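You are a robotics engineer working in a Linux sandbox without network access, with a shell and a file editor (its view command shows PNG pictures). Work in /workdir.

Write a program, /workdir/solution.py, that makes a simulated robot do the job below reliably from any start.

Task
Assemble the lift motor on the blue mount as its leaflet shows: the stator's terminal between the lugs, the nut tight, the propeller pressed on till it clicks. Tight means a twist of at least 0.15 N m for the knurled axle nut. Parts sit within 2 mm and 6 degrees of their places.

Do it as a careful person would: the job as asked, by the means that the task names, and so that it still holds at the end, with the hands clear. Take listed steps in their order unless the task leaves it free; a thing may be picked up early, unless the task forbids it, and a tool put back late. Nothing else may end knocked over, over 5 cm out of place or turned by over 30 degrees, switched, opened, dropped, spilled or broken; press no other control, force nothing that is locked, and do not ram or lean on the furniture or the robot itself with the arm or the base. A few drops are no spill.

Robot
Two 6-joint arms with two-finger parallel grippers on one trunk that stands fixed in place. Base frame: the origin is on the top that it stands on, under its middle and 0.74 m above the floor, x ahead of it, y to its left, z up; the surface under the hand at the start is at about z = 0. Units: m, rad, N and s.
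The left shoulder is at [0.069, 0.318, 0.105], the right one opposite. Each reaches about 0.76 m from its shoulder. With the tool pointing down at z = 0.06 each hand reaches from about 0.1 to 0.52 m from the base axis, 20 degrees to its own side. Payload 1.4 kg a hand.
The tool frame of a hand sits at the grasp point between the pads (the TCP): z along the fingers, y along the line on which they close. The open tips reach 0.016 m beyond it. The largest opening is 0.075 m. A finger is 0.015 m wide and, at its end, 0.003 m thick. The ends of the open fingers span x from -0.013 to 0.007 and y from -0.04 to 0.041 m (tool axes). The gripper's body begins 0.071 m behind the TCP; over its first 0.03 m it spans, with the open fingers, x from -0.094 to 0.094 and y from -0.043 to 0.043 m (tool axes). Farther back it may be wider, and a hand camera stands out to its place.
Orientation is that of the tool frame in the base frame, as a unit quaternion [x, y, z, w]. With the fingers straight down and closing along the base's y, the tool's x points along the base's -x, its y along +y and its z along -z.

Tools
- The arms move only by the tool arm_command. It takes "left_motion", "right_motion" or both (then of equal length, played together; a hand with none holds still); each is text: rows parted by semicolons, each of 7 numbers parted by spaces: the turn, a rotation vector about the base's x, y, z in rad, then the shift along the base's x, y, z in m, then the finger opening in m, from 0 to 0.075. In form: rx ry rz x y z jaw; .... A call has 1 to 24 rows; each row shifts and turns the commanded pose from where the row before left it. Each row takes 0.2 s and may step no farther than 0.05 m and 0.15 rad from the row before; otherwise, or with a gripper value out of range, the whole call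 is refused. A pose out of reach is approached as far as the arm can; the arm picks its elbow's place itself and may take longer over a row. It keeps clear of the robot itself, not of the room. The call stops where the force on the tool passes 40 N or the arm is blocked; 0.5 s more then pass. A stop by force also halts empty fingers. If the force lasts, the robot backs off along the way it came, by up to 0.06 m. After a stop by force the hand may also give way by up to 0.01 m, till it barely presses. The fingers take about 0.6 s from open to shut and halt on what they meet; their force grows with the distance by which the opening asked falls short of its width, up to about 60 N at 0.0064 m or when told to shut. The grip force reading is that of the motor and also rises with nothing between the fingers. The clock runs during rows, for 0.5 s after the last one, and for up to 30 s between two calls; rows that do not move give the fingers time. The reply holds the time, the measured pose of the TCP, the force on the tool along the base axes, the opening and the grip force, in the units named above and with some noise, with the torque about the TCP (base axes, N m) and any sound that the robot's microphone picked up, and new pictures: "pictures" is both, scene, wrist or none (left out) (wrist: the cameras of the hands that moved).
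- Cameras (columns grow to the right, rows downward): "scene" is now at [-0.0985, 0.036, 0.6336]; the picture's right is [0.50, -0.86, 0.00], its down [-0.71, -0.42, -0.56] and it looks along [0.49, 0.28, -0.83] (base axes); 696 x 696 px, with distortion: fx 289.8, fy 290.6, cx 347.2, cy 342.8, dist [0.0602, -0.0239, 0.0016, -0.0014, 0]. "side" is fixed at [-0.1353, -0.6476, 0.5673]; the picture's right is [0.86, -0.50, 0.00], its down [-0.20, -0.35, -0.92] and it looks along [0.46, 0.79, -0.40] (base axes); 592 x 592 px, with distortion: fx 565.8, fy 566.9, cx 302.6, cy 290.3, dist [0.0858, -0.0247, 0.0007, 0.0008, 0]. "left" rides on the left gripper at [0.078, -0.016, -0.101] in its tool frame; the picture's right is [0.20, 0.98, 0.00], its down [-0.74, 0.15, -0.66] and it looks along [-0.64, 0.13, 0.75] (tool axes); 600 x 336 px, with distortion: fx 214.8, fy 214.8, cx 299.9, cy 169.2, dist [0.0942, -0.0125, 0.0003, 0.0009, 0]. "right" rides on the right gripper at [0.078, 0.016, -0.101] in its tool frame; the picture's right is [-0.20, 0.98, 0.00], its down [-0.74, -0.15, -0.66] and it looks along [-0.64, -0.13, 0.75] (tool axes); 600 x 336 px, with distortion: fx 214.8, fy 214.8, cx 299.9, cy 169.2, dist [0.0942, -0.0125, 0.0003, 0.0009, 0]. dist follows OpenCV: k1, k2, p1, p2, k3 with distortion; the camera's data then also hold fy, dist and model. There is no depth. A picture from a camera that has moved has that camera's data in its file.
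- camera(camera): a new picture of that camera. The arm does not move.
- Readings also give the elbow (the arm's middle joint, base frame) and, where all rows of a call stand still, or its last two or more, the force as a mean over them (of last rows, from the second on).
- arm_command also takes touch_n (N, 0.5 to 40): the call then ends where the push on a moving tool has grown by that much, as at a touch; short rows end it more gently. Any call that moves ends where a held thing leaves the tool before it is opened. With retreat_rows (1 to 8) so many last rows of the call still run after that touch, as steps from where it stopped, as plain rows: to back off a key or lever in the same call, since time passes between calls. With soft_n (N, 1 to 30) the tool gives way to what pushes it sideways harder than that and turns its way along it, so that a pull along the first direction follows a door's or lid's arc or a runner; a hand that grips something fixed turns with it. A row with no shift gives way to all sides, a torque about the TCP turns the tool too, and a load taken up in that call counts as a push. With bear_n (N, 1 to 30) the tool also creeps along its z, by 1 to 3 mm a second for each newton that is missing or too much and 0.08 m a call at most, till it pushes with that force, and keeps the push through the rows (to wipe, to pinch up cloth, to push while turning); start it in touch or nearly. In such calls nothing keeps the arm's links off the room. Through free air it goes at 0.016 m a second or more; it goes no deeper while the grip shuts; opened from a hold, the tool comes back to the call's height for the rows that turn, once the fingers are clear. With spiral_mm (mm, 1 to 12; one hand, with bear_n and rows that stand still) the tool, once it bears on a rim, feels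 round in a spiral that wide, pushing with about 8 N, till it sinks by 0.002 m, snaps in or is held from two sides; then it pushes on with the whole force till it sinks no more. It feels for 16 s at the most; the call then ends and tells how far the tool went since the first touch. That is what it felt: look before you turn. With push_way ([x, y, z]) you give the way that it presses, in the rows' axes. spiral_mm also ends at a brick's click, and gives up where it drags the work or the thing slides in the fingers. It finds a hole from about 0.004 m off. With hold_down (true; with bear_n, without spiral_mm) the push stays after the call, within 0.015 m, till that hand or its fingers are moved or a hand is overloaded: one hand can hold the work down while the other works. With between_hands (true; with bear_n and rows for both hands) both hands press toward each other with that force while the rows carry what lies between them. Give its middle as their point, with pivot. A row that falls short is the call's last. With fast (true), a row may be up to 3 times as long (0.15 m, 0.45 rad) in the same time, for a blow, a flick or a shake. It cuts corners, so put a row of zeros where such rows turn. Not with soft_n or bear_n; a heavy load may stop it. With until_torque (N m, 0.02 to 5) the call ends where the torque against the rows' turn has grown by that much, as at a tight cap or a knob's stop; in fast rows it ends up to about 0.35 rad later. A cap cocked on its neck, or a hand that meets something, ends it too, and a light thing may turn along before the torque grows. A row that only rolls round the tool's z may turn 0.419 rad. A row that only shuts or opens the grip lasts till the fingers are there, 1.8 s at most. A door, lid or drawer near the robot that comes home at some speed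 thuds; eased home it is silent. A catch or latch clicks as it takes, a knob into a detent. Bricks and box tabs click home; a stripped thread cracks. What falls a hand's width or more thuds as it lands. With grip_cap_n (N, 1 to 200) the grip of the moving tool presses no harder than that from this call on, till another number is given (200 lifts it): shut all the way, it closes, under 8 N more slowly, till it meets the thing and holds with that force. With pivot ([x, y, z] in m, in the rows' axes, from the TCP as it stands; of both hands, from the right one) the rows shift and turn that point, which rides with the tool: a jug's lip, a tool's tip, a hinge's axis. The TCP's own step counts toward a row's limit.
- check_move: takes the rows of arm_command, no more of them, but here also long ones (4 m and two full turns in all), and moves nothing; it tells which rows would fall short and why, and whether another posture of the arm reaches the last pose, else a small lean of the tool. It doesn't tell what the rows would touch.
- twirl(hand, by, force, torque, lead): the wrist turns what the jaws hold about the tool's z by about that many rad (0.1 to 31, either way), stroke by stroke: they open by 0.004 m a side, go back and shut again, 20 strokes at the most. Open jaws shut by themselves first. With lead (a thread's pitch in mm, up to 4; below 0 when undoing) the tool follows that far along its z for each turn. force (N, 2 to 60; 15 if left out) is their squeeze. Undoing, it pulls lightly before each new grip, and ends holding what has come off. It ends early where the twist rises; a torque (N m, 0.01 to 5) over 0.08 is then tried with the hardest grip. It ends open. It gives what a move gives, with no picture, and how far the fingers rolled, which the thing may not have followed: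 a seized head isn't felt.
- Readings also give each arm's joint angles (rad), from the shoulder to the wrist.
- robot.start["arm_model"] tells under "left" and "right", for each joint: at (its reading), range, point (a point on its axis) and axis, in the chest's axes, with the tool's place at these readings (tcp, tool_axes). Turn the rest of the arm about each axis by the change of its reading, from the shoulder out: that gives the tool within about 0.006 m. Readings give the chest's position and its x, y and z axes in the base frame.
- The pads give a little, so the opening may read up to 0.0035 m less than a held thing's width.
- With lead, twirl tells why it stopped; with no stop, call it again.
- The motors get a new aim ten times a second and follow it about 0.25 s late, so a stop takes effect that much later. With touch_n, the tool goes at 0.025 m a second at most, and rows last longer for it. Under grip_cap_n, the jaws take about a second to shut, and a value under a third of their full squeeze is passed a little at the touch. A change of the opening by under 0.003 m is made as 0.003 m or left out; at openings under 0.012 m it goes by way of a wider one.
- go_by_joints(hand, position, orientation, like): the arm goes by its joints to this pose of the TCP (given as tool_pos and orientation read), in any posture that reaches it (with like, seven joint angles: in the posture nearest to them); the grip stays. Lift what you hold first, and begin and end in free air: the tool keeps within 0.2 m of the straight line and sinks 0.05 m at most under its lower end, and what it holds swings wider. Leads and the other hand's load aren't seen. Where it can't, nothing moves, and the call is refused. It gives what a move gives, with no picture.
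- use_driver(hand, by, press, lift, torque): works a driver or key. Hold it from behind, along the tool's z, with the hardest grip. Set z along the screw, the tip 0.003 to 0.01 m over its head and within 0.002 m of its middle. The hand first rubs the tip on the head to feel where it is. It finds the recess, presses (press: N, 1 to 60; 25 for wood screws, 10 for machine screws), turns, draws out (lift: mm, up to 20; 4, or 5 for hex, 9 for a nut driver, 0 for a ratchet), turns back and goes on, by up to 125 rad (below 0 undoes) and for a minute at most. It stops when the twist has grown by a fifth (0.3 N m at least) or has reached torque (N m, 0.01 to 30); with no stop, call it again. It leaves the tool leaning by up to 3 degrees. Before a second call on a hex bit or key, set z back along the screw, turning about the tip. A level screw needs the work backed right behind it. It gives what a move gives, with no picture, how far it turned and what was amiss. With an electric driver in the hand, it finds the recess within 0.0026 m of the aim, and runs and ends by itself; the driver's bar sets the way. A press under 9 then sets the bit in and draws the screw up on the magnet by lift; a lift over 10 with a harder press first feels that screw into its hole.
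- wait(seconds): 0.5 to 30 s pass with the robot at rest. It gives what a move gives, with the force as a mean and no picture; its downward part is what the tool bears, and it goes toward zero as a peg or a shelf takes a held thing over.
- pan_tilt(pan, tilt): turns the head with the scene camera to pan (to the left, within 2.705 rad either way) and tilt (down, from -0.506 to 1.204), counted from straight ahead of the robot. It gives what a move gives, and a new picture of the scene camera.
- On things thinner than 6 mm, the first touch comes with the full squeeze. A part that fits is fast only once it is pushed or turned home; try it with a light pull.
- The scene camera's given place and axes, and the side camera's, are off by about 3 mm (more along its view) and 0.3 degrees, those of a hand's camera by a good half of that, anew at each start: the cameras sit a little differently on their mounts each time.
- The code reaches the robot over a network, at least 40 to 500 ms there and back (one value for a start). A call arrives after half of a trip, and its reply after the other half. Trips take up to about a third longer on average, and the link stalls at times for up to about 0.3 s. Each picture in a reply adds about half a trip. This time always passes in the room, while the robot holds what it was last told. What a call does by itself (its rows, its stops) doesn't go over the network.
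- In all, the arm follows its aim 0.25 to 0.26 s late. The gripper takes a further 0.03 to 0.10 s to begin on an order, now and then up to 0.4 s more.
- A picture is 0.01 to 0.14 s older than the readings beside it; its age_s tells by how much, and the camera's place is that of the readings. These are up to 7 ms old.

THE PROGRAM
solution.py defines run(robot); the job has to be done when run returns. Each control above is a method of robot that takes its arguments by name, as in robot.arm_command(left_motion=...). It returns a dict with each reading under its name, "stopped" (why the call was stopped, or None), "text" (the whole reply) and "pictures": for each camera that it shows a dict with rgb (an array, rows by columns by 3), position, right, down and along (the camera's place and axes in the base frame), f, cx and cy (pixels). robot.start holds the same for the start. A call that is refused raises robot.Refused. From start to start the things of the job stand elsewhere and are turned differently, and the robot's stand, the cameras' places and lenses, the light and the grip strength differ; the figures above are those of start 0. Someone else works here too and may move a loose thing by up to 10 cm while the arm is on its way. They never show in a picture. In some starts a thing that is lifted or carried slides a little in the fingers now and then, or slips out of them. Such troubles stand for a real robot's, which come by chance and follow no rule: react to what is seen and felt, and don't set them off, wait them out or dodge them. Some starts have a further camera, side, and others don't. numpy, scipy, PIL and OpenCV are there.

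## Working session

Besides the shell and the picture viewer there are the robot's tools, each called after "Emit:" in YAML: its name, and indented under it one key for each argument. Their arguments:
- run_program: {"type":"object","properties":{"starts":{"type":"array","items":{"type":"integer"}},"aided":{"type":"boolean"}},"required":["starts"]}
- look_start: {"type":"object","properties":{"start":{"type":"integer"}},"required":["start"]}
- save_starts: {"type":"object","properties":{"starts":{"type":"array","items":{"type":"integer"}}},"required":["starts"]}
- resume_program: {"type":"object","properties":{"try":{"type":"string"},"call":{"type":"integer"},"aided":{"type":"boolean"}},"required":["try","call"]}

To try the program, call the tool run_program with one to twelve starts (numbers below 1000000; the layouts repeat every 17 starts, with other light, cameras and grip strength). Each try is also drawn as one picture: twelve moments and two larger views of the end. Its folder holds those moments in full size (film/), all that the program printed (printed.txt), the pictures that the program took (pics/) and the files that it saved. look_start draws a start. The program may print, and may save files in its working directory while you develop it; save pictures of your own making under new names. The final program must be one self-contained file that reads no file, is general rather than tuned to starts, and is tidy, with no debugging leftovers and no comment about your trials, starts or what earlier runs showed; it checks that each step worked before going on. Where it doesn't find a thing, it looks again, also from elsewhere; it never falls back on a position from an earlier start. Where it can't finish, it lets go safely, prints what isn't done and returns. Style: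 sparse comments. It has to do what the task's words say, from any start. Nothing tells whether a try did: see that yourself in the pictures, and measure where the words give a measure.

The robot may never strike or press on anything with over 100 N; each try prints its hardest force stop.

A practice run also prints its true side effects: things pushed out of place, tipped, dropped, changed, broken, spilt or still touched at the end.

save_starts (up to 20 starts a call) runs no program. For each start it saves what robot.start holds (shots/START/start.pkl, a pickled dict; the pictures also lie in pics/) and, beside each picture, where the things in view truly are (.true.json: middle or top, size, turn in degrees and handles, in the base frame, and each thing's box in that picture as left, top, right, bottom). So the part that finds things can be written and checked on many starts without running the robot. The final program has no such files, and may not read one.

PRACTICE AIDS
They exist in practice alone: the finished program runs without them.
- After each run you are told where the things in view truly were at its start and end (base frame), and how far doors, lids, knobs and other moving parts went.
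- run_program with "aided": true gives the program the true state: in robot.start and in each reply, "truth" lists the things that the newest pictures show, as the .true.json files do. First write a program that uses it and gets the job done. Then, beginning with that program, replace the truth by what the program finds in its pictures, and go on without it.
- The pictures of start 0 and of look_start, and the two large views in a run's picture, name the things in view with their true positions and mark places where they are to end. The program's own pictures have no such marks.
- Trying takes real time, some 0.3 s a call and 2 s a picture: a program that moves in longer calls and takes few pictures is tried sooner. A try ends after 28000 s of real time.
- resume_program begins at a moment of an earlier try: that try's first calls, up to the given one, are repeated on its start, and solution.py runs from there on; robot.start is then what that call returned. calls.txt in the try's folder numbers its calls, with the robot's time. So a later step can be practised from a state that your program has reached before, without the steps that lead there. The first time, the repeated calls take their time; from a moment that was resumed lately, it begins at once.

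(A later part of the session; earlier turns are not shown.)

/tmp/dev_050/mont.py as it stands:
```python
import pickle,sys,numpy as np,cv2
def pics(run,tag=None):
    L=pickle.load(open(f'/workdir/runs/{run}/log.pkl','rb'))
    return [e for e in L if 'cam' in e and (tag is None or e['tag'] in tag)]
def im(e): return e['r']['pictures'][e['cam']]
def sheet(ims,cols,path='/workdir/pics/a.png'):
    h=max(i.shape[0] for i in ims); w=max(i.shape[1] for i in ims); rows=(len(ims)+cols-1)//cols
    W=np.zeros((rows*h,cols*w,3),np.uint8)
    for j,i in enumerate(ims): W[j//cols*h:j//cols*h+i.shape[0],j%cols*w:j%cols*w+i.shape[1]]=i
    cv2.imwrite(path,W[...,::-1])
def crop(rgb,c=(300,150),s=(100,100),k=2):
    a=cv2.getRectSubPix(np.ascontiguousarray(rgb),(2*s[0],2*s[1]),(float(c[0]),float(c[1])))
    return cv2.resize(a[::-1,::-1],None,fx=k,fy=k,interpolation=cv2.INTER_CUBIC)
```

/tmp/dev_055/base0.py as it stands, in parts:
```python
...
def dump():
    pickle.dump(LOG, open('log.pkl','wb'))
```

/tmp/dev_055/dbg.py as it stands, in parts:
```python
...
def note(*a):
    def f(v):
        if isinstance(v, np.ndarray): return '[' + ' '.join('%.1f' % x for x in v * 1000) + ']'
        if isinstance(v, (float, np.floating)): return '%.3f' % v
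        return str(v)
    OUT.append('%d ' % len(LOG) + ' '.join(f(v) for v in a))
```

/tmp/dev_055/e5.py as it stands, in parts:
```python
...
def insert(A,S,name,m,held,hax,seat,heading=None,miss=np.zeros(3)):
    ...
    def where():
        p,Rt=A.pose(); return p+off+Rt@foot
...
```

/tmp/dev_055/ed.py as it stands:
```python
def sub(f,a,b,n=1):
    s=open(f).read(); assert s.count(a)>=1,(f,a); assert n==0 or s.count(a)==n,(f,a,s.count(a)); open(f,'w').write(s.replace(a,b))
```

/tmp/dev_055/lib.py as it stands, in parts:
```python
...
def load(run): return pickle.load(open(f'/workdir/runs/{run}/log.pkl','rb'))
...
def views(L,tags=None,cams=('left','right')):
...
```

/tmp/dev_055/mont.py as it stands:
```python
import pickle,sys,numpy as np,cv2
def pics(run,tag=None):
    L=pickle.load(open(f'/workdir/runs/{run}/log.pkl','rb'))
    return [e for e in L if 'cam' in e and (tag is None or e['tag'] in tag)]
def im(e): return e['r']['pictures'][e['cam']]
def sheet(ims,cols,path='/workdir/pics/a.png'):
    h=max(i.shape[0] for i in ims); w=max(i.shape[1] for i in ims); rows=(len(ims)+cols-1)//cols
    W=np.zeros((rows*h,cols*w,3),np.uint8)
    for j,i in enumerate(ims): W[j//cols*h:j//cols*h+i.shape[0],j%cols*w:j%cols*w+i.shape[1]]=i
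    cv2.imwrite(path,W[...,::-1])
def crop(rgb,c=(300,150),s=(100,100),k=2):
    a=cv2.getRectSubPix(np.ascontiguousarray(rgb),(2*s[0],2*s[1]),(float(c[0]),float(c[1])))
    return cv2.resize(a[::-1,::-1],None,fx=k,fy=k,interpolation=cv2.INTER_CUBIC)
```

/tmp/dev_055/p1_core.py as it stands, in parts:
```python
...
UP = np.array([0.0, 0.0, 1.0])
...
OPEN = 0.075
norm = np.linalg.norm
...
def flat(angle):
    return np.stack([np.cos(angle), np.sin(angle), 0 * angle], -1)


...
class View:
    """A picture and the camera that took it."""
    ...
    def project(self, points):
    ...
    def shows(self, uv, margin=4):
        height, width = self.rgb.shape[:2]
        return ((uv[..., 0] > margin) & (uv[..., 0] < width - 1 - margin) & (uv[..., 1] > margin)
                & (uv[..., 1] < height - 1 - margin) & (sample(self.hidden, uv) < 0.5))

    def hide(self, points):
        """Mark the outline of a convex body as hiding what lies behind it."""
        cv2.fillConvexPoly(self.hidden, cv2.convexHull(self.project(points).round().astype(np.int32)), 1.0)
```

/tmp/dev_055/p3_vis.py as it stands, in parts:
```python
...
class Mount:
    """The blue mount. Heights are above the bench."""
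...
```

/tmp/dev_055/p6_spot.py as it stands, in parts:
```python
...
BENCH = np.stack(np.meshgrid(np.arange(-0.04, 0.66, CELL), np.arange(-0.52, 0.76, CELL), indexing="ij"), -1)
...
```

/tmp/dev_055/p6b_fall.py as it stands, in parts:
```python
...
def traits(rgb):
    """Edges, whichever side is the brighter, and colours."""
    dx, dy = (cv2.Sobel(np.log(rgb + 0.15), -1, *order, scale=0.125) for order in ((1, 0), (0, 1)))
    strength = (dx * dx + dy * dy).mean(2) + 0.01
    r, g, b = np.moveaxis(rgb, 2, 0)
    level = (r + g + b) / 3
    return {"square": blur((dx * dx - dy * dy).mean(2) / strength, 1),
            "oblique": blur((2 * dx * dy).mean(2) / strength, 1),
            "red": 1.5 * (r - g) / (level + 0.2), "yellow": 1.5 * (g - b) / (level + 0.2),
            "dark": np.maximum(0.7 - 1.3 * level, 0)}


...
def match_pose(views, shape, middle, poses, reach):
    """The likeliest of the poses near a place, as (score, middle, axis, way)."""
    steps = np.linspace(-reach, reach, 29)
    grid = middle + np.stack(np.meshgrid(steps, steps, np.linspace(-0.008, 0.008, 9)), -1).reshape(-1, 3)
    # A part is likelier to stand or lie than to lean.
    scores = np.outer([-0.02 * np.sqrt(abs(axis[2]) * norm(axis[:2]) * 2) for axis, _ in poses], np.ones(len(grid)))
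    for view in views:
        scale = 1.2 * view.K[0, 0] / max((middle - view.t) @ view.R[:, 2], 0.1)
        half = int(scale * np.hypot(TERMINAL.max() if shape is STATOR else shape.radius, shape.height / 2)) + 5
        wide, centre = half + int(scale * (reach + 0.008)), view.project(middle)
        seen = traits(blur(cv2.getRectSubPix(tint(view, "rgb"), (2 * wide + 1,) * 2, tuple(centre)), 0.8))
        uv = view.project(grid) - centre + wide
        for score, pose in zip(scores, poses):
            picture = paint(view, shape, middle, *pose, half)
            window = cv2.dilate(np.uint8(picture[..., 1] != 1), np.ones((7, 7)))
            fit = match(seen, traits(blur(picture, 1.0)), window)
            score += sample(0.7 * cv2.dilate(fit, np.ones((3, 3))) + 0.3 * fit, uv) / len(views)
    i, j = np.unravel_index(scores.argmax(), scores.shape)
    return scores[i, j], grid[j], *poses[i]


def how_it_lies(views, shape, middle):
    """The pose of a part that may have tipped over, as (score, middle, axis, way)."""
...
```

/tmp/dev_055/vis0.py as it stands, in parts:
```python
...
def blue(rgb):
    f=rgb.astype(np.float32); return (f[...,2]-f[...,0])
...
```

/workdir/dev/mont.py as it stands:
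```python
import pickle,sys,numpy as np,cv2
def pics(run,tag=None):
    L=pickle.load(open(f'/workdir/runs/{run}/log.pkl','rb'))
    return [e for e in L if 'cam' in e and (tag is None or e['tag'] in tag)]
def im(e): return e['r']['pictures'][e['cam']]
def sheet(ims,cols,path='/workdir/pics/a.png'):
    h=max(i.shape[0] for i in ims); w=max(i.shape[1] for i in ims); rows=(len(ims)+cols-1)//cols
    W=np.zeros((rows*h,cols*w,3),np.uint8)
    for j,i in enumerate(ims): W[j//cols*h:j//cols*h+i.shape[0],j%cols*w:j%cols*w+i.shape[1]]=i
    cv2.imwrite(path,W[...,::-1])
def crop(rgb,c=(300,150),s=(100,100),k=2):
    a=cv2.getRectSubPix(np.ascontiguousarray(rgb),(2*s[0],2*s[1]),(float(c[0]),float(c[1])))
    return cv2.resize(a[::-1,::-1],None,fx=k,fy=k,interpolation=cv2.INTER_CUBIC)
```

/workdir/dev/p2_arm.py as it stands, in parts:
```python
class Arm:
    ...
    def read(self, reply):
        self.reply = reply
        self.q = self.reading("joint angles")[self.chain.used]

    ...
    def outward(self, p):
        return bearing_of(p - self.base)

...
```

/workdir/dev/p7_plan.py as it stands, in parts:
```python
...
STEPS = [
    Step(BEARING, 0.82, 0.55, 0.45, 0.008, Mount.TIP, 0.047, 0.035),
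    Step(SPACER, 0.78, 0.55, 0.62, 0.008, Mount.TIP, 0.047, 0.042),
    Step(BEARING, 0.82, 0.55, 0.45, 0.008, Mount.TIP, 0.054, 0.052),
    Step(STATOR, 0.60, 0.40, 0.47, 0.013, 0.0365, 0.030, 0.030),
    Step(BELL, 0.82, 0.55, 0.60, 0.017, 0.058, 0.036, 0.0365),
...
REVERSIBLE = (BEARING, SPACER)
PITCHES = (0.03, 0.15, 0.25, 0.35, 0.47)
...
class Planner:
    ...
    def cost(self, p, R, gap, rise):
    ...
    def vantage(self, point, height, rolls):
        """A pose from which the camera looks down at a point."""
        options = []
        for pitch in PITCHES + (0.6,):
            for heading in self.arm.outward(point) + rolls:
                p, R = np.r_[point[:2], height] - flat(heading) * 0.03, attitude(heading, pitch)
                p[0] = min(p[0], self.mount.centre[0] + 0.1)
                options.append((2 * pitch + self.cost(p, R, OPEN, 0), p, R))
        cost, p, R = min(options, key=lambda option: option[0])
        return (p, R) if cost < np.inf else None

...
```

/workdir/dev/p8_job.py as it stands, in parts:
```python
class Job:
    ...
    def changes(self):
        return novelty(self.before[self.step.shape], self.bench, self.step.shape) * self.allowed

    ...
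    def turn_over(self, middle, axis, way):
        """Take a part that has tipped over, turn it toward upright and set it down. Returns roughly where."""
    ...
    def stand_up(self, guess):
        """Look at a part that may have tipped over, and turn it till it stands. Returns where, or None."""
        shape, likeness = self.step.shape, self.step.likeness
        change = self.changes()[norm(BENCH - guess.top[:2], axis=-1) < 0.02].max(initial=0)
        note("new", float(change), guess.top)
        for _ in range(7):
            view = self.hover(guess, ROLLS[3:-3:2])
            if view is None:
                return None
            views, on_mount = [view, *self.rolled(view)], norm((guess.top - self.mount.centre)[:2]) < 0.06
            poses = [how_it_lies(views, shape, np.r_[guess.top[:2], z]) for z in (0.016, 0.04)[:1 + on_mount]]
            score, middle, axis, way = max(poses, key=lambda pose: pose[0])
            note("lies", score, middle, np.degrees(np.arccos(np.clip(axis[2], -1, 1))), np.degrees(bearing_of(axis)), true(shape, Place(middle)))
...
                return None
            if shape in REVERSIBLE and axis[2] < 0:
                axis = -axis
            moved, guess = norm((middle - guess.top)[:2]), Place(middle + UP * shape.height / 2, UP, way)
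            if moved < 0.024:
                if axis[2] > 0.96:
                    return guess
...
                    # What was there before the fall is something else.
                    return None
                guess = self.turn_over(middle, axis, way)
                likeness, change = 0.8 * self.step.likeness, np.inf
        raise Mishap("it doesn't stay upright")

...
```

View /workdir/pics/a.png

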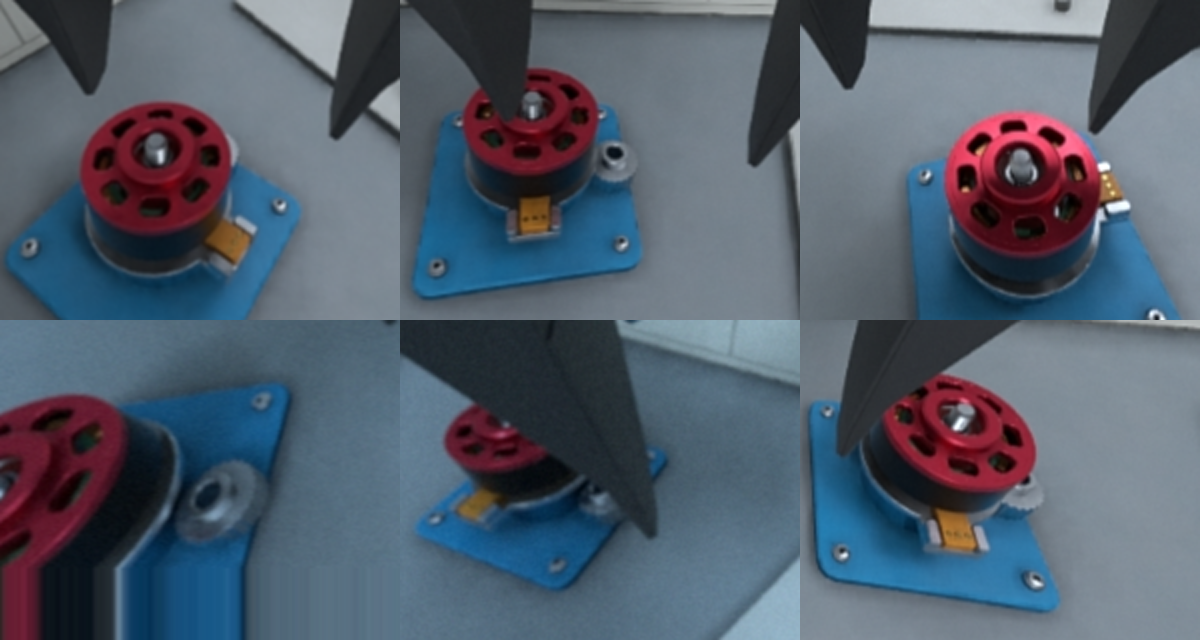

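```bash
cd /workdir/dev; cat p6_spot.py; ls /tmp/*.pkl /tmp/*.py | head -120; du -sh ../runs; df -h /workdir | tail -1
```

```text
CELL = 0.002
BENCH = np.stack(np.meshgrid(np.arange(-0.04, 0.66, CELL), np.arange(-0.52, 0.76, CELL), indexing="ij"), -1)
# For each part: the height at which it is sought, radii in mm, and the features' levels at those radii.
LOOKS = {
    "bearing": (0.024, [0, 7, 10, 14], {"red": [0.15, 0.35, 0.2, 0], "yellow": [0, 0.02, 0.02, 0]}),
    "spacer": (0.024, [0, 7, 11], {"red": [0.1, 0.07, 0], "yellow": [0.25, 0.2, 0]}),
    "stator": (0.028, [0, 15, 19, 23, 30], {"red": [-0.06, -0.14, 0, 0.17, 0], "yellow": [0.03, 0.14, 0.17, 0.16, 0]}),
    "bell": (0.023, [0, 8, 23, 34], {"red": [0.65, 0.95, 0.95, 0], "yellow": [-0.06, -0.11, -0.11, 0]}),
    "nut": (0.026, [0, 2, 4, 7, 12], {"pit": [0.8, 0.62, 0.15, -0.15, 0], "red": [0] * 5, "yellow": [0] * 5}),
}


def overhead(view, height):
    """Colour features on a level plane, as if seen from above. Bare bench and board read zero."""
    if height not in view.cache:
        uv = view.project(np.dstack([BENCH, np.full(BENCH.shape[:2], height)]))
        shown = view.shows(uv).astype(np.float32)
        tint(view, "light")
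        r, g, b = np.moveaxis(cv2.remap(view.cache["rgb"], uv.astype(np.float32), None, cv2.INTER_LINEAR), 2, 0)
        level = (r + g + b) / 3
        coarse = np.clip(np.where(shown, level, 1) * 100, 0, 255).astype(np.uint8)[::2, ::2]
        ground = cv2.resize(cv2.medianBlur(coarse, 25), level.shape[::-1]) / np.float32(100) + 0.1
        logs = np.log(level + 0.15)
        features = {"red": (r - g) / (level + 0.2), "yellow": (g - b) / (level + 0.2),
                    "dark": np.clip(1.6 - 2 * (level + 0.1) / ground, 0, 0.7), "pit": blur(logs, 2) - logs,
                    "hole": cv2.erode(logs, np.uint8(np.abs(np.hypot(*patch(0.01)) - 0.0075) < 0.001)) - logs}
        view.cache[height] = {name: image * shown for name, image in features.items()}
    return view.cache[height]


def match(features, template, window, floor=0.15):
    """How much each place looks like the template, from 0 to 1."""
    def spread(image, kernel):
        return cv2.filter2D(image, -1, kernel.astype(np.float32), borderType=cv2.BORDER_CONSTANT)

    power = sum((image ** 2).sum() for image in template.values())
    product = sum(spread(features[name], image) for name, image in template.items())
    energy = np.maximum(spread(sum(features[name] ** 2 for name in template), window), 0)
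    return product / np.sqrt((energy + floor * power) * power)


def patch(radius):
    """Forward and leftward distances on a square of cells."""
    n = int(radius / CELL)
    return np.mgrid[-n:n + 1, -n:n + 1] * CELL


def peaks(score, least, count=4):
    rows, columns = np.nonzero((score > least) & (score == cv2.dilate(score, np.ones((13, 13)))))
    return sorted(zip(score[rows, columns], rows, columns), reverse=True)[:count]


def spot_round(view, shape, allowed):
    radii = np.hypot(*patch(shape.radius + 0.014))
    height, marks, levels = LOOKS[shape.name]
    template = {name: np.interp(radii * 1000, marks, level) for name, level in levels.items()}
    score = match(overhead(view, height), template, radii < shape.radius + 0.014) * allowed
    if shape is NUT:
        score *= np.clip(0.5 + cv2.dilate(overhead(view, height)["hole"], np.ones((3, 3))), 0, 1)
    return [(s, Place(np.r_[BENCH[i, j], height])) for s, i, j in peaks(score, 0.4)]


def spot_propeller(view, allowed):
    dark = {"dark": cv2.resize(overhead(view, 0.012)["dark"], None, fx=0.5, fy=0.5, interpolation=cv2.INTER_AREA)}
    x, y = patch(0.08) * 2
    angles, scores = np.radians(np.arange(0, 180, 5)), []
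    for angle in angles:
        along, across = np.abs(x * np.cos(angle) + y * np.sin(angle)), np.abs(y * np.cos(angle) - x * np.sin(angle))
        width = np.interp(along, [0, 0.012, 0.022, 0.05, 0.08, 0.14], [0.02, 0.018, 0.009, 0.016, 0.014, 0.004])
        body = 0.6 * np.clip((width - across) / 0.006 + 0.5, 0, 1) * (along < 0.14)
        scores.append(match(dark, {"dark": body}, (across < 0.036) & (along < 0.16)))
    score = np.max(scores, 0) * allowed[::2, ::2]
    best = angles[np.argmax(scores, 0)]
    return [(s, Place(np.r_[BENCH[2 * i, 2 * j] + CELL / 2, 0.04], UP, flat(best[i, j])))
            for s, i, j in peaks(score, 0.4)]


def spot(view, shape, allowed):
    """Places that look like the part, best first, each with its score."""
    found = spot_propeller(view, allowed) if shape is PROPELLER else spot_round(view, shape, allowed)
    if shape in (BEARING, SPACER):
        # The stator's windings and terminal have their colours.
        stators = [place.top for score, place in spot_round(view, STATOR, allowed) if score > 0.6]
        found = [(score - 0.15 * any(norm(place.top - top) < 0.048 for top in stators), place)
                 for score, place in found]
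    return sorted(found, key=lambda pair: -pair[0])


def spot_mount(view, allowed):
    """The best match of the blue plate, as (score, mount)."""
    features = overhead(view, 0.005)
    blue = {"blue": np.clip(-features["red"] - features["yellow"], 0, 0.8) * (features["red"] < 0)}
    x, y = patch(0.09)
    best = (0, None)
    for yaw in np.radians(np.arange(-44, 46, 2)):
        reach = np.maximum(np.abs(x * np.cos(yaw) + y * np.sin(yaw)), np.abs(y * np.cos(yaw) - x * np.sin(yaw)))
        plate = np.clip((Mount.HALF - reach) / CELL + 0.5, 0, 1) * (np.hypot(x, y) > 0.04)
        score = match(blue, {"blue": 0.8 * plate}, (reach < 0.065) & (np.hypot(x, y) > 0.04)) * allowed
        if score.max() > best[0]:
            best = (score.max(), Mount(BENCH.reshape(-1, 2)[score.argmax()], yaw))
    return best
/tmp/D.pkl
/tmp/a.py
/tmp/a1.py
/tmp/a2.py
/tmp/b.py
/tmp/c.py
/tmp/cal8.pkl
/tmp/d.py
/tmp/d1.py
/tmp/d2.py
/tmp/d3.py
/tmp/d4.py
/tmp/d5.py
/tmp/e.py
/tmp/ed1.py
/tmp/f1.py
/tmp/f2.py
/tmp/f3.py
/tmp/f4.py
/tmp/f5.py
/tmp/f6.py
/tmp/f7.py
/tmp/f8.py
/tmp/fallen.pkl
/tmp/g1.py
/tmp/g2.py
/tmp/g3.py
/tmp/g4.py
/tmp/g5.py
/tmp/gf.py
/tmp/h.py
/tmp/k.py
/tmp/k1.py
/tmp/k10.py
/tmp/k11.py
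/tmp/k12.py
/tmp/k13.py
/tmp/k14.py
/tmp/k15.py
/tmp/k2.py
/tmp/k3.py
/tmp/k4.py
/tmp/k5.py
/tmp/k6.py
/tmp/k7.py
/tmp/k8.py
/tmp/k9.py
/tmp/l1.py
/tmp/lay.py
/tmp/lay2.py
/tmp/lies.pkl
/tmp/liesp.pkl
/tmp/m1.py
/tmp/m10.py
/tmp/m11.py
/tmp/m12.py
/tmp/m13.py
/tmp/m2.py
/tmp/m3.py
/tmp/m4.py
/tmp/m5.py
/tmp/m6.py
/tmp/m7.py
/tmp/m8.py
/tmp/m9.py
/tmp/mc.py
/tmp/mh.py
/tmp/n.py
/tmp/n1.py
/tmp/n2.py
/tmp/n3.py
/tmp/n4.py
/tmp/n5.py
/tmp/nuts.pkl
/tmp/onaxle.pkl
/tmp/ov.py
/tmp/p3_old.py
/tmp/q.py
/tmp/r1.py
/tmp/r2.py
/tmp/r3.py
/tmp/r4.py
/tmp/s1.py
/tmp/s2.py
/tmp/s3.py
/tmp/s4.py
/tmp/s5.py
/tmp/s6.py
/tmp/scenes.pkl
/tmp/set.py
/tmp/t.py
/tmp/t2.py
/tmp/tr.py
/tmp/v.py
/tmp/views.pkl
/tmp/views2.pkl
/tmp/w.py
/tmp/x.py
32G	../runs
/dev/vda        252G   35G   47G  43% /
```

```bash
cd /tmp; grep -l "lies.pkl" *.py; echo; for f in $(grep -l "lies.pkl" *.py | head -3); do echo "## $f"; cat $f; done; grep -n "def tint" -A28 /workdir/dev/p3_vis.py; ls /workdir/runs | tail -60 | tr '\n' ' '
```

```text
g2.py
g3.py
g4.py

## g2.py
import sys; sys.path.insert(0,'/workdir/dev')
from lib import *
C=pickle.load(open('/tmp/lies.pkl','rb')); SH={s.shape.name:s.shape for s in STEPS}; ims=[]
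name=sys.argv[1]; want=[int(x) for x in sys.argv[2:]]
for k in C:
    if k['name']!=name or k['i'] not in want: continue
    sh=SH[name]; s,m,a=how_it_lies(k['views'],sh,k['near']); print(k['i'],s,m,a,k['truth'] and k['truth']['yaw'])
    for v in k['views']:
        h=40 if name in('propeller','bell') else 24
        I=crop(v.rgb,v.project(m),(h,h),120//h).copy(); P=blur(paint(v,sh,m,a,h),1.)[:-1,:-1]
        ims+= [I,cv2.resize((P[::-1,::-1]*150).astype(np.uint8),I.shape[:2],interpolation=cv2.INTER_NEAREST)]
sheet(ims,6)
## g3.py
import sys; sys.path.insert(0,'/workdir/dev')
from lib import *
import glob
C=pickle.load(open('/tmp/lies.pkl','rb'))
for d in sorted(glob.glob('/workdir/runs/021*'))+sorted(glob.glob('/workdir/runs/024*')):
    run=d.split('/')[-1]; L=load(run); arms,V=views(L,tags=('nut',)); n=0
    for l in open(d+'/notes.txt'):
        if ' tri ' not in l or n>0: continue
        i=int(l.split()[0]); vs=[v for v in V if v.i<=i][-3:]
        T=[t for v in vs for t in v.e['r'].get('truth',[]) if 'axle nut' in t['name']]
        if T: C.append(dict(run=run,i=i,name='nut',views=vs,near=np.array(T[0]['centre']),truth=T[0])); n+=1
    for v in V: v.e=v.A=None; v.hidden=v.hidden.astype(np.uint8)
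pickle.dump(C,open('/tmp/lies.pkl','wb')); print(len(C))
## g4.py
import sys; sys.path.insert(0,'/workdir/dev')
import lib
from lib import *
C=[k for k in pickle.load(open('/tmp/lies.pkl','rb')) if k['name']=='nut' and k['i'] not in (305,361,417,430)]
src=open('/workdir/dev/p6b_fall.py').read()
def test(*subs):
    s=src
    for a,b in subs: assert a in s,a; s=s.replace(a,b)
    exec(s,lib.__dict__); out={'side':[],'up':[],'inv':[],'false':[]}
    for k in C:
        sc,m,a=lib.match_pose(k['views'],NUT,np.r_[k['near'][:2],.016],lib.AXES,0.028); t=k['truth']; tilt=np.degrees(np.arccos(np.clip(a[2],-1,1)))
        if t is None: out['false'].append('%2.0f'%(sc*100)); continue
        az=abs(wrap(np.degrees(bearing_of(a))-t['yaw']-(90 if k['run'][-2:]=='35' else -90),360)) if t['tilt']==90 else 0
        e=max(abs(tilt-t['tilt']),az)
        out[{90:'side',0:'up'}.get(t['tilt'],'inv')].append('%2.0f'%(sc*100)+('(%d)'%e if e>20 else ''))
    print([b for a,b in subs]); print('   ',' | '.join(k+' '+' '.join(v) for k,v in out.items()),flush=True)
D=('ring[::2] if','ring if'); ND=[('(DULL, 12.6, 0), ',''),(' (DULL, 12.6, 12),','')]
SM=('''    return {"square": (dx * dx - dy * dy).mean(2) / strength, "oblique": (2 * dx * dy).mean(2) / strength,''','''    return {"square": blur((dx * dx - dy * dy).mean(2) / strength,1), "oblique": blur((2 * dx * dy).mean(2) / strength,1),''')
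if __name__=='__main__':
    test(); test(D); test(D,*ND); test(SM); test(SM,('(1.8, 1.8, 1.8)','(1.3, 1.3, 1.3)'),*ND)
3:def tint(view, name):
4-    """A colour feature of the picture, white-balanced on its grey parts."""
5-    if "rgb" not in view.cache:
6-        rgb = view.rgb.astype(np.float32)
7-        pixels = rgb[::4, ::4].reshape(-1, 3)
8-        level = pixels.mean(1)
9-        pale = pixels[(level > np.percentile(level, 45)) & (np.ptp(pixels, axis=1) < 0.3 * level)]
10-        pale = pale if len(pale) > 200 else pixels
11-        cast = np.median(pale / pale.mean(1, keepdims=True), axis=0)
12-        view.cache["rgb"] = rgb / (cast * np.percentile(pale.mean(1), 30))
13-    if name not in view.cache:
14-        r, g, b = np.moveaxis(blur(view.cache["rgb"], 0.6), 2, 0)
15-        level = (r + g + b) / 3
16-        view.cache[name] = {
17-            "light": lambda: level,
18-            "dark": lambda: -np.minimum(np.max([r, g, b], axis=0), 0.9),
19-            "blue": lambda: b - r,
20-            "red": lambda: r - (g + b) / 2,
21-            "green": lambda: g - r,
22-            "brass": lambda: (g - b) / (level + 0.3),
23-            "any": lambda: np.log(np.dstack([r, g, b]) + 0.2) / 1.7,
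24-        }[name]()
25-    return view.cache[name]
26-
27-
28-def normals(view, points, tangents, outwards):
29-    uv = view.project(points)
30-    along = view.project(points + tangents * 1e-4) - uv
31-    across = np.c_[along[:, 1], -along[:, 0]] / (norm(along, axis=1)[:, None] + 1e-12)
048_start175 048_start176 048_start177 048_start178 048_start179 048_start180 049_start181 049_start182 049_start183 049_start184 049_start185 049_start186 049_start187 049_start188 049_start189 049_start190 049_start191 049_start192 050_start193 050_start194 050_start195 050_start196 050_start197 050_start198 050_start199 050_start200 050_start201 050_start202 050_start203 050_start204 051_start199 051_start200 052_start200 053_start199 054_start0 054_start1 054_start13 054_start16 054_start3 054_start5 055_start2 055_start4 055_start6 055_start7 055_start8 055_start9 056_start13 056_start4 056_start7 056_start9 057_start205 057_start206 057_start207 057_start208 057_start209 057_start210 057_start211 057_start212 057_start213 057_start214 
```

```bash
cat > /tmp/u1.py <<'EOF'
import sys; sys.path.insert(0,'/workdir/dev')
from lib import *
import glob,re,os
C=[]; rnd=np.random.default_rng(0)
NAME={'bearing':'ball','bell':'rotor bell','nut':'axle nut','spacer':'spacer','stator':'stator','propeller':'spinner'}
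for d in sorted(glob.glob('/workdir/runs/0[3-5]*')):
    if not os.path.exists(d+'/notes.txt') or not os.path.exists(d+'/log.pkl'): continue
    ls=[l for l in open(d+'/notes.txt') if ' lies ' in l]
    if not ls: continue
    run=d.split('/')[-1]; L=load(run)
    if not any('truth' in e['r'] for e in L[:5]): continue
    try: arms,V=views(L)
    except Exception as ex: print(run,ex); continue
    nf=0; nt=0
    for l in ls:
        i=int(l.split()[0]); vs=[v for v in V if v.i<=i][-3:]
        if len(vs)<3 or 'stand_up' not in vs[0].tag: continue
        name=vs[0].tag.split(':')[0]; e=vs[0].e
        mid=np.array([float(x) for x in re.search(r'\[(.*?)\]',l).group(1).split()])/1000
        T=[t for x in L[max(i-8,0):i+1] if 'cam' in x for t in x['r'].get('truth',[]) if NAME[name] in t['name'] and 'leaf' not in t['name']]
        t=min(T,key=lambda t:norm((np.array(t['centre'])-mid)[:2])) if T else None
        dist=norm((np.array(t['centre'])-mid)[:2]) if t else 1
        if dist<0.022:
            if run=='057_start205' and nt>7: continue
            near=np.array(t['centre'])+np.r_[rnd.normal(0,0.006,2),0]; nt+=1
        elif dist>0.06 and nf<8: near,t=mid,None; nf+=1
        else: continue
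        out=[]
        for v in vs:
            w=View.__new__(View); w.__dict__={k:getattr(v,k) for k in ('rgb','t','R','K','dist')}; w.hidden=v.hidden.astype(np.uint8); w.cache={}; out.append(w)
        C.append(dict(run=run,i=i,name=name,views=out,near=near,truth=t,mount=e['mount'],done=e['done']))
    print(run,len(C),flush=True)
pickle.dump(C,open('/tmp/lies2.pkl','wb'))
import collections; print(collections.Counter((k['name'],k['truth'] is not None) for k in C))
EOF
cd /tmp; time python u1.py | tail -3; ls -la /tmp/lies2.pkl
```

```text
057_start213 510
057_start214 513
Counter({('nut', True): 131, ('bearing', True): 79, ('bell', True): 65, ('stator', True): 60, ('nut', False): 54, ('spacer', True): 45, ('bearing', False): 21, ('stator', False): 21, ('spacer', False): 17, ('propeller', True): 12, ('bell', False): 4, ('propeller', False): 4})
-rw-r--r-- 1 agent agent 1241882426 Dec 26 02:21 /tmp/lies2.pkl
real	0m21.297s
user	0m13.492s
sys	0m4.280s
```

```bash
cat > /tmp/u2.py <<'EOF'
import sys; sys.path.insert(0,'/workdir/dev')
import os; os.environ['OMP_NUM_THREADS']='1'; os.environ['OPENBLAS_NUM_THREADS']='1'
import lib
from lib import *
cv2.setNumThreads(1)
names=sys.argv[1].split(',')
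C=[k for k in pickle.load(open('/tmp/lies2.pkl','rb')) if k['name'] in names]
src=open('/tmp/dev_055/p6b_fall.py').read()
SH={s.shape.name:s for s in STEPS}
for k in C:
    m=Mount(*k['mount']); ring=flat(np.linspace(0,6,16))
    for v in k['views']:
        v.hidden=v.hidden.astype(np.float32)
        for step in STEPS[:k['done']]:
            rim=m.centre+ring*(step.shape.radius+.002); v.hide(np.r_[rim+UP*step.seat,rim+UP*step.top])
def test(tag,*subs):
    s=src
    for a,b in subs: assert a in s,a; s=s.replace(a,b)
    exec(s,lib.__dict__); R=[]
    for k in C:
        sh=SH[k['name']].shape
        sc,m,a,w=lib.how_it_lies(k['views'],sh,np.r_[k['near'][:2],.016]); t=k['truth']; tilt=np.degrees(np.arccos(np.clip(a[2],-1,1)))
        for v in k['views']: v.cache={}
        if t is None: R.append((k['run'],k['i'],k['name'],sc,None,None,None,None)); continue
        tt=t['tilt']
        if sh in REVERSIBLE: tilt=min(tilt,180-tilt); tt=min(tt,180-tt)
        R.append((k['run'],k['i'],k['name'],sc,tt,tilt,norm((m-t['centre'])[:2]),norm(np.array(t['centre'])[:2]-k['mount'][0][:2])))
    pickle.dump(R,open(f'/tmp/u2_{tag}_{sys.argv[1]}.pkl','wb'))
    for n in names:
        T=[r for r in R if r[2]==n and r[4] is not None]; F=sorted([r[3] for r in R if r[2]==n and r[4] is None])
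        ok=[r for r in T if abs(r[4]-r[5])<30 and r[6]<0.013]; th=SH[n].likeness
        print(tag,n,'N',len(T),'right',len(ok),'right&over',sum(r[3]>th for r in ok),'wrong&over',sum(r[3]>th for r in T if r not in ok),'q',np.percentile([r[3] for r in ok],[5,10,25,50]).round(2),'false',np.round(F[-8:],2),'near mount',[(round(r[3],2),int(r in ok)) for r in T if r[7]<0.07],flush=True)
BLUE=('''    level = (r + g + b) / 3
    return {"square"''','''    level = (r + g + b) / 3
    r, b = np.where((r < g) & (g < b), g, [r, b])
    return {"square"''')
VIS=[('''    scores = np.outer([-0.02 * np.sqrt(abs(axis[2]) * norm(axis[:2]) * 2) for axis, _ in poses], np.ones(len(grid)))
    for view in views:
''','''    scores = np.outer([-0.02 * np.sqrt(abs(axis[2]) * norm(axis[:2]) * 2) for axis, _ in poses], np.ones(len(grid)))
    weights = np.array([view.shows(view.project(grid)) for view in views]) + 0.15
    for view, weight in zip(views, weights / weights.sum(0)):
'''),(''', uv) / len(views)''',''', uv) * weight''')]
VAR={'base':[],'blue':[BLUE],'vis':VIS,'both':[BLUE]+VIS}
if os.path.exists('/tmp/u2v.py'): exec(open('/tmp/u2v.py').read())
for tag in sys.argv[2:]: test(tag,*VAR[tag])
EOF
cd /tmp; rm -f u2v.py; (time python u2.py nut base vis) > o1.txt 2>&1 & (cd /tmp; time python u2.py nut blue both) > /tmp/o2.txt 2>&1; wait; cat /tmp/o1.txt /tmp/o2.txt; free -g
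```

```text
Still running in the background as job /tmp/bash_jobs.1000/8032b066b62f (pid 15686).
```

```bash
cat /tmp/o1.txt /tmp/o2.txt; free -g
```

```text
base nut N 131 right 121 right&over 105 wrong&over 6 q [0.31 0.36 0.43 0.52] false [0.39 0.41 0.41 0.44 0.44 0.45 0.45 0.46] near mount [(np.float64(0.41), 0), (np.float64(0.45), 1), (np.float64(0.43), 0), (np.float64(0.4), 0), (np.float64(0.41), 1), (np.float64(0.42), 0), (np.float64(0.16), 1), (np.float64(0.2), 1), (np.float64(0.31), 1), (np.float64(0.28), 1), (np.float64(0.18), 1), (np.float64(0.13), 0), (np.float64(0.28), 1), (np.float64(0.18), 1)]
blue nut N 131 right 124 right&over 111 wrong&over 3 q [0.33 0.37 0.44 0.52] false [0.41 0.44 0.44 0.45 0.45 0.45 0.45 0.46] near mount [(np.float64(0.44), 0), (np.float64(0.52), 1), (np.float64(0.46), 1), (np.float64(0.42), 1), (np.float64(0.45), 1), (np.float64(0.46), 1), (np.float64(0.22), 1), (np.float64(0.29), 1), (np.float64(0.45), 1), (np.float64(0.41), 1), (np.float64(0.26), 1), (np.float64(0.13), 0), (np.float64(0.42), 1), (np.float64(0.28), 1)]
               total        used        free      shared  buff/cache   available
Mem:               3           2           0           0           0           1
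Swap:              0           0           0
```

```bash
cat /tmp/o1.txt /tmp/o2.txt | sed 's/np.float64//g'; python - <<'EOF'
import pickle
R=pickle.load(open('/tmp/u2_both_nut.pkl','rb'))
for r in R:
    if r[4] is None and r[3]>0.36 or r[4] is not None and (r[3]<0.38 or abs(r[4]-r[5])>30 or r[6]>0.013): print(r[0],r[1],round(r[3],2),r[4],r[5] and round(r[5]),r[6] and round(r[6],3),r[7] and round(r[7],3))
EOF
```

```text
base nut N 131 right 121 right&over 105 wrong&over 6 q [0.31 0.36 0.43 0.52] false [0.39 0.41 0.41 0.44 0.44 0.45 0.45 0.46] near mount [((0.41), 0), ((0.45), 1), ((0.43), 0), ((0.4), 0), ((0.41), 1), ((0.42), 0), ((0.16), 1), ((0.2), 1), ((0.31), 1), ((0.28), 1), ((0.18), 1), ((0.13), 0), ((0.28), 1), ((0.18), 1)]
vis nut N 131 right 120 right&over 106 wrong&over 5 q [0.35 0.36 0.43 0.52] false [0.39 0.41 0.41 0.44 0.44 0.45 0.45 0.46] near mount [((0.41), 0), ((0.45), 1), ((0.43), 0), ((0.39), 1), ((0.41), 1), ((0.42), 0), ((0.3), 1), ((0.31), 0), ((0.36), 1), ((0.38), 1), ((0.32), 1), ((0.17), 0), ((0.35), 1), ((0.3), 0)]

real	13m41.940s
user	13m28.984s
sys	0m1.391s
blue nut N 131 right 124 right&over 111 wrong&over 3 q [0.33 0.37 0.44 0.52] false [0.41 0.44 0.44 0.45 0.45 0.45 0.45 0.46] near mount [((0.44), 0), ((0.52), 1), ((0.46), 1), ((0.42), 1), ((0.45), 1), ((0.46), 1), ((0.22), 1), ((0.29), 1), ((0.45), 1), ((0.41), 1), ((0.26), 1), ((0.13), 0), ((0.42), 1), ((0.28), 1)]
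both nut N 131 right 123 right&over 114 wrong&over 4 q [0.36 0.4  0.45 0.56] false [0.41 0.44 0.44 0.44 0.45 0.45 0.45 0.46] near mount [((0.44), 0), ((0.63), 1), ((0.46), 1), ((0.56), 1), ((0.45), 1), ((0.55), 1), ((0.45), 1), ((0.48), 1), ((0.55), 1), ((0.58), 1), ((0.47), 1), ((0.24), 0), ((0.55), 1), ((0.44), 0)]

real	13m48.576s
user	13m33.739s
sys	0m1.323s
045_start160 297 0.36 None None None None
049_start188 266 0.39 None None None None
049_start188 272 0.46 None None None None
049_start188 278 0.41 None None None None
049_start188 369 0.35 52 49 0.009 0.127
049_start188 375 0.34 52 90 0.007 0.127
049_start188 383 0.36 52 65 0.009 0.127
049_start188 492 0.32 52 52 0.008 0.127
049_start188 607 0.33 52 52 0.01 0.127
049_start188 776 0.33 52 65 0.006 0.127
055_start8 684 0.36 52 45 0.003 0.145
055_start8 692 0.36 52 52 0.007 0.145
055_start9 520 0.44 157 33 0.006 0.062
056_start13 90 0.36 90 90 0.002 0.133
056_start13 128 0.44 None None None None
056_start13 170 0.41 None None None None
056_start13 215 0.39 52 116 0.006 0.12
056_start13 229 0.45 None None None None
056_start13 248 0.45 None None None None
056_start7 275 0.34 90 83 0.011 0.336
056_start7 295 0.37 90 97 0.016 0.336
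056_start9 105 0.44 None None None None
057_start205 258 0.44 None None None None
057_start205 318 0.45 None None None None
057_start205 482 0.24 180 90 0.028 0.035
057_start205 603 0.44 180 163 0.014 0.035
057_start210 209 0.32 52 109 0.003 0.222
057_start211 227 0.41 90 97 0.02 0.338
```

```bash
cd /tmp; python - <<'EOF'
import sys; sys.path.insert(0,'/workdir/dev')
from lib import *
C=pickle.load(open('/tmp/lies2.pkl','rb')); out=[]; n={}
for k in C:
    if k['name']=='nut': continue
    near=norm((k['near']-k['mount'][0])[:2])<0.09
    key=(k['name'],k['truth'] is None); n[key]=n.get(key,0)+1
    if near or k['truth'] is None or n[key]%3==0: out.append(k)
print(len(out)); pickle.dump(out,open('/tmp/lies3.pkl','wb'))
EOF
sed 's/lies2.pkl/lies3.pkl/' u2.py > u3.py; (python u3.py bearing,spacer,stator,bell,propeller base > o1.txt 2>&1 &  python u3.py bearing,spacer,stator,bell,propeller both > o2.txt 2>&1; wait); cat o1.txt o2.txt | sed 's/np.float64//g'
```

```text
206
Still running in the background as job /tmp/bash_jobs.1000/caf3cf68165c (pid 15826).
```

```bash
cd /workdir/dev; cat > /tmp/ed1.py <<'EOF'
import sys; sys.path.insert(0,'/workdir/dev')
from ed import sub
sub('p6b_fall.py','''    """Edges, whichever side is the brighter, and colours."""''','''    """Edges, whichever side is the brighter, and colours but for the mount's blue."""''')
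sub('p6b_fall.py','''    level = (r + g + b) / 3
    return {"square"''','''    level = (r + g + b) / 3
    r, b = np.where((r < g) & (g < b), g, [r, b])
    return {"square"''')
sub('p6b_fall.py','''np.ones(len(grid)))
    for view in views:
''','''np.ones(len(grid)))
    weights = np.array([view.shows(view.project(grid)) for view in views]) + 0.15
    for view, weight in zip(views, weights / weights.sum(0)):
''')
sub('p6b_fall.py',''', uv) / len(views)''',''', uv) * weight''')
sub('p8_job.py','''        shape, likeness = self.step.shape, self.step.likeness
        change = self.changes()[norm(BENCH - guess.top[:2], axis=-1) < 0.02].max(initial=0)
        note("new", float(change), guess.top)
''','''        shape, changes, turned = self.step.shape, self.changes(), False
''')
sub('p8_job.py','''            if score < likeness or self.over_axle''','''            likeness = self.step.likeness * np.clip(1.05 - 0.05 * self.tries - turned, 0.8, 1)
            if score < likeness or self.over_axle''')
sub('p8_job.py','''                if change < (0.1 if shape.radius < 0.015 else 0.03) and score < likeness + 0.15:
                    # What was there before the fall is something else.
                    return None
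                guess = self.turn_over(middle, axis, way)
                likeness, change = 0.8 * self.step.likeness, np.inf
''','''                change = changes[norm(BENCH - middle[:2], axis=-1) < 0.02].max(initial=0)
                note("new", float(change))
                if change < (0.1 if shape.radius < 0.015 else 0.03) and score < likeness + 0.15 and not turned:
                    # What was there before the fall is something else.
                    return None
                guess, turned = self.turn_over(middle, axis, way), True
''')
sub('p7_plan.py','''        options = []
        for pitch in PITCHES + (0.6,):
            for heading in self.arm.outward(point) + rolls:
''','''        options, offset = [], (point - self.mount.centre) * [1, 1, 0]
        for pitch in PITCHES + (0.6,):
            for heading in self.arm.outward(point) + rolls:
''')
sub('p7_plan.py','''                options.append((2 * pitch + self.cost(p, R, OPEN, 0), p, R))
''','''                behind_motor = max(flat(heading) @ offset / 0.04 + 0.3, 0) * (norm(offset) < 0.07)
                options.append((2 * pitch + behind_motor + self.cost(p, R, OPEN, 0), p, R))
''')
EOF
python /tmp/ed1.py; grep -n "def stand_up" -A32 p8_job.py
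```

```text
612:    def stand_up(self, guess):
613-        """Look at a part that may have tipped over, and turn it till it stands. Returns where, or None."""
614-        shape, changes, turned = self.step.shape, self.changes(), False
615-        for _ in range(7):
616-            view = self.hover(guess, ROLLS[3:-3:2])
617-            if view is None:
618-                return None
619-            views, on_mount = [view, *self.rolled(view)], norm((guess.top - self.mount.centre)[:2]) < 0.06
620-            poses = [how_it_lies(views, shape, np.r_[guess.top[:2], z]) for z in (0.016, 0.04)[:1 + on_mount]]
621-            score, middle, axis, way = max(poses, key=lambda pose: pose[0])
622-            note("lies", score, middle, np.degrees(np.arccos(np.clip(axis[2], -1, 1))), np.degrees(bearing_of(axis)), true(shape, Place(middle)))
623-            likeness = self.step.likeness * np.clip(1.05 - 0.05 * self.tries - turned, 0.8, 1)
624-            if score < likeness or self.over_axle(Place(middle)) and middle[2] < self.step.seat:
625-                return None
626-            if shape in REVERSIBLE and axis[2] < 0:
627-                axis = -axis
628-            moved, guess = norm((middle - guess.top)[:2]), Place(middle + UP * shape.height / 2, UP, way)
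629-            if moved < 0.024:
630-                if axis[2] > 0.96:
631-                    return guess
632-                change = changes[norm(BENCH - middle[:2], axis=-1) < 0.02].max(initial=0)
633-                note("new", float(change))
634-                if change < (0.1 if shape.radius < 0.015 else 0.03) and score < likeness + 0.15 and not turned:
635-                    # What was there before the fall is something else.
636-                    return None
637-                guess, turned = self.turn_over(middle, axis, way), True
638-        raise Mishap("it doesn't stay upright")
639-
640-    def resists(self):
641-        """Whether the held nut stands a steady twist. The arm's own friction can end a stroke too."""
642-        for _ in range(3):
643-            p, R = self.arm.pose()
644-            self.arm.move(p, rot(-0.08 * UP) @ R, twist=0.025, rest=3, free=False)
```

```bash
cd /workdir/runs; for d in 03[1-9]* 04[5-9]* 05[01]*; do [ -f $d/notes.txt ] && grep -H -B0 -A12 "slipped" $d/notes.txt | grep -E "slipped|== |lies" | head -3 | cut -d/ -f1,2 | sed 's/notes.txt//' | cut -c1-120 | tr '\n' '|' | sed 's/|[0-9]*_start[0-9]*\/-/ | /g' ; [ -f $d/notes.txt ] && grep -q slipped $d/notes.txt && echo; done; cat /tmp/o1.txt /tmp/o2.txt | sed 's/np.float64//g'
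```

```text
031_start87/:127 MISHAP it slipped out of the fingers | 127 == stator 1 | 138 lies 0.617 [241.3 107.4 20.0] 0.000 0.000 T(250 103 z8-30 t0 y60.0)|
032_start103/:252 MISHAP it slipped out of the fingers | 252 == bell 1 | 262 lies 0.824 [434.4 -57.9 12.0] 0.000 0.000 T(439 -65 z0-28 t0 y-130.0)|
032_start106/:930 MISHAP it slipped out of the fingers | 930 == bell 8 | 941 lies 0.832 [247.4 388.0 8.0] 0.000 0.000 T(249 392 z0-28 t0 y-18.0)|
038_start142/:226 MISHAP it slipped out of the fingers | 226 == nut 1 | 237 lies 0.731 [470.7 -200.7 14.0] 0.000 0.000 T(474 -202 z8-27 t0 y71.0)|
039_start145/:112 MISHAP it slipped out of the fingers | 112 == stator 1 | 122 lies 0.573 [226.4 52.0 20.0] 0.000 0.000 T(220 46 z8-30 t0 y-76.0)|
045_start160/:107 MISHAP it slipped out of the fingers | 107 == bearing 1 | 118 lies 0.643 [240.0 104.0 16.0] 0.000 0.000 T(237 95 z6-26 t154 y-29.0)|
048_start178/:78 MISHAP it slipped out of the fingers | 78 == spacer 1 | 89 lies 0.797 [354.0 -136.0 6.0] 0.000 0.000 |
049_start183/:164 MISHAP it slipped out of the fingers | 164 == bell 1 | 174 lies 0.842 [106.0 -124.0 10.0] 0.000 0.000 T(106 -128 z0-28 t0 y127.0)|
049_start188/:206 MISHAP it slipped out of the fingers | 206 == nut 1 | 216 lies 0.369 [354.0 -210.7 16.0] 116.288 153.658 T(365 -210 z0-38 t52 y-20.0)|
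049_start192/:143 MISHAP it slipped out of the fingers | 143 == bell 1 | 153 lies 0.780 [262.7 0.1 22.0] 172.552 90.000 T(269 -2 z-1-32 t176 y61.0)|
050_start193/:161 MISHAP it slipped out of the fingers | 161 == bell 1 | 171 lies 0.816 [290.7 -128.7 20.0] 14.897 90.000 T(294 -126 z7-51 t14 y120.0)|
050_start195/:139 MISHAP it slipped out of the fingers | 139 == stator 1 | 149 lies 0.621 [403.3 -152.0 14.0] 0.000 0.000 T(399 -153 z8-30 t0 y-77.0)|
050_start199/:141 MISHAP it slipped out of the fingers | 141 == stator 1 | 151 lies 0.478 [340.7 -40.7 16.0] 155.484 -109.891 T(332 -39 z-2-37 t20 y-111.0)|
050_start200/:153 MISHAP it slipped out of the fingers | 153 == stator 1 | 163 lies 0.539 [311.4 -269.4 4.0] 0.000 0.000 T(310 -281 z0-22 t180 y144.0)|
050_start204/:120 MISHAP it slipped out of the fingers | 120 == stator 1 | 131 lies 0.317 [195.6 146.0 6.0] 101.275 -172.426 T(300 124 z8-30 t0 y78.0)|
051_start200/:181 MISHAP it slipped out of the fingers | 181 == bell 1 | 191 lies 0.845 [99.3 -136.6 8.0] 0.000 0.000 T(99 -140 z0-28 t0 y123.0)|
```

```bash
cat /tmp/o1.txt /tmp/o2.txt | sed 's/np.float64//g'
```

```text
base bearing N 56 right 44 right&over 34 wrong&over 2 q [0.43 0.44 0.45 0.47] false [0.41 0.41 0.42 0.43 0.44 0.44 0.45 0.49] near mount [((0.45), 1), ((0.33), 0), ((0.46), 1), ((0.49), 1), ((0.4), 0), ((0.44), 1), ((0.45), 1), ((0.44), 1), ((0.44), 1), ((0.44), 0), ((0.46), 0), ((0.45), 0), ((0.38), 0), ((0.45), 1), ((0.33), 0), ((0.47), 1), ((0.47), 1), ((0.43), 0), ((0.43), 1), ((0.34), 0), ((0.34), 0), ((0.47), 1), ((0.45), 1), ((0.48), 1), ((0.49), 1), ((0.48), 1), ((0.46), 1), ((0.44), 1), ((0.47), 1), ((0.42), 1), ((0.45), 1), ((0.46), 1), ((0.4), 0), ((0.48), 1), ((0.43), 1), ((0.43), 1), ((0.48), 1), ((0.48), 1), ((0.45), 1), ((0.36), 0), ((0.47),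 1)]
base spacer N 22 right 22 right&over 19 wrong&over 0 q [0.61 0.62 0.64 0.72] false [0.51 0.52 0.62 0.69 0.71 0.71 0.72 0.72] near mount [((0.61), 1), ((0.64), 1), ((0.66), 1), ((0.62), 1), ((0.65), 1), ((0.63), 1), ((0.64), 1), ((0.64), 1), ((0.66), 1), ((0.61), 1)]
base stator N 20 right 20 right&over 20 wrong&over 0 q [0.58 0.63 0.68 0.72] false [0.26 0.27 0.27 0.27 0.28 0.29 0.3  0.32] near mount []
base bell N 37 right 13 right&over 13 wrong&over 24 q [0.66 0.69 0.77 0.8 ] false [0.68 0.72 0.72 0.73] near mount [((0.62), 0), ((0.61), 0), ((0.62), 0), ((0.65), 0), ((0.62), 0), ((0.62), 0), ((0.62), 0), ((0.61), 0), ((0.62), 0), ((0.62), 0), ((0.63), 0), ((0.63), 0), ((0.65), 0), ((0.68), 0), ((0.67), 0), ((0.67), 0), ((0.65), 0), ((0.69), 0), ((0.66), 0), ((0.67), 1), ((0.66), 0), ((0.69), 0), ((0.67), 0), ((0.66), 1), ((0.66), 0), ((0.68), 0)]
base propeller N 4 right 4 right&over 4 wrong&over 0 q [0.72 0.73 0.74 0.76] false [0 0 0 0] near mount []
both bearing N 56 right 16 right&over 16 wrong&over 16 q [0.47 0.56 0.76 0.82] false [0.42 0.44 0.44 0.45 0.45 0.46 0.49 0.49] near mount [((0.46), 0), ((0.42), 0), ((0.41), 0), ((0.45), 0), ((0.41), 0), ((0.42), 0), ((0.42), 0), ((0.46), 0), ((0.43), 0), ((0.47), 0), ((0.46), 0), ((0.48), 0), ((0.41), 0), ((0.46), 0), ((0.43), 0), ((0.44), 0), ((0.47), 0), ((0.46), 0), ((0.41), 0), ((0.43), 0), ((0.43), 0), ((0.45), 0), ((0.44), 0), ((0.44), 0), ((0.46), 0), ((0.4), 0), ((0.47), 0), ((0.45), 0), ((0.47), 1), ((0.43), 0), ((0.44), 0), ((0.42), 0), ((0.45), 0), ((0.47), 0), ((0.44), 0), ((0.43), 0), ((0.47), 0), ((0.43), 0), ((0.44), 0), ((0.46), 0), ((0.44), 0)]
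both spacer N 22 right 21 right&over 21 wrong&over 0 q [0.64 0.65 0.66 0.73] false [0.51 0.52 0.62 0.69 0.71 0.71 0.72 0.72] near mount [((0.64), 1), ((0.66), 1), ((0.67), 1), ((0.63), 1), ((0.66), 1), ((0.65), 1), ((0.66), 1), ((0.65), 1), ((0.66), 1), ((0.51), 0)]
both stator N 20 right 20 right&over 20 wrong&over 0 q [0.57 0.63 0.68 0.72] false [0.27 0.28 0.29 0.29 0.3  0.3  0.33 0.34] near mount []
both bell N 37 right 17 right&over 17 wrong&over 20 q [0.67 0.67 0.7  0.77] false [0.68 0.72 0.72 0.73] near mount [((0.63), 0), ((0.63), 0), ((0.63), 0), ((0.65), 0), ((0.63), 0), ((0.63), 0), ((0.63), 0), ((0.63), 0), ((0.64), 0), ((0.64), 0), ((0.64), 0), ((0.66), 0), ((0.67), 0), ((0.7), 1), ((0.68), 0), ((0.7), 1), ((0.67), 0), ((0.7), 1), ((0.67), 1), ((0.68), 1), ((0.67), 0), ((0.7), 0), ((0.68), 0), ((0.67), 1), ((0.68), 0), ((0.69), 0)]
both propeller N 4 right 4 right&over 4 wrong&over 0 q [0.73 0.73 0.75 0.77] false [0 0 0 0] near mount []
```

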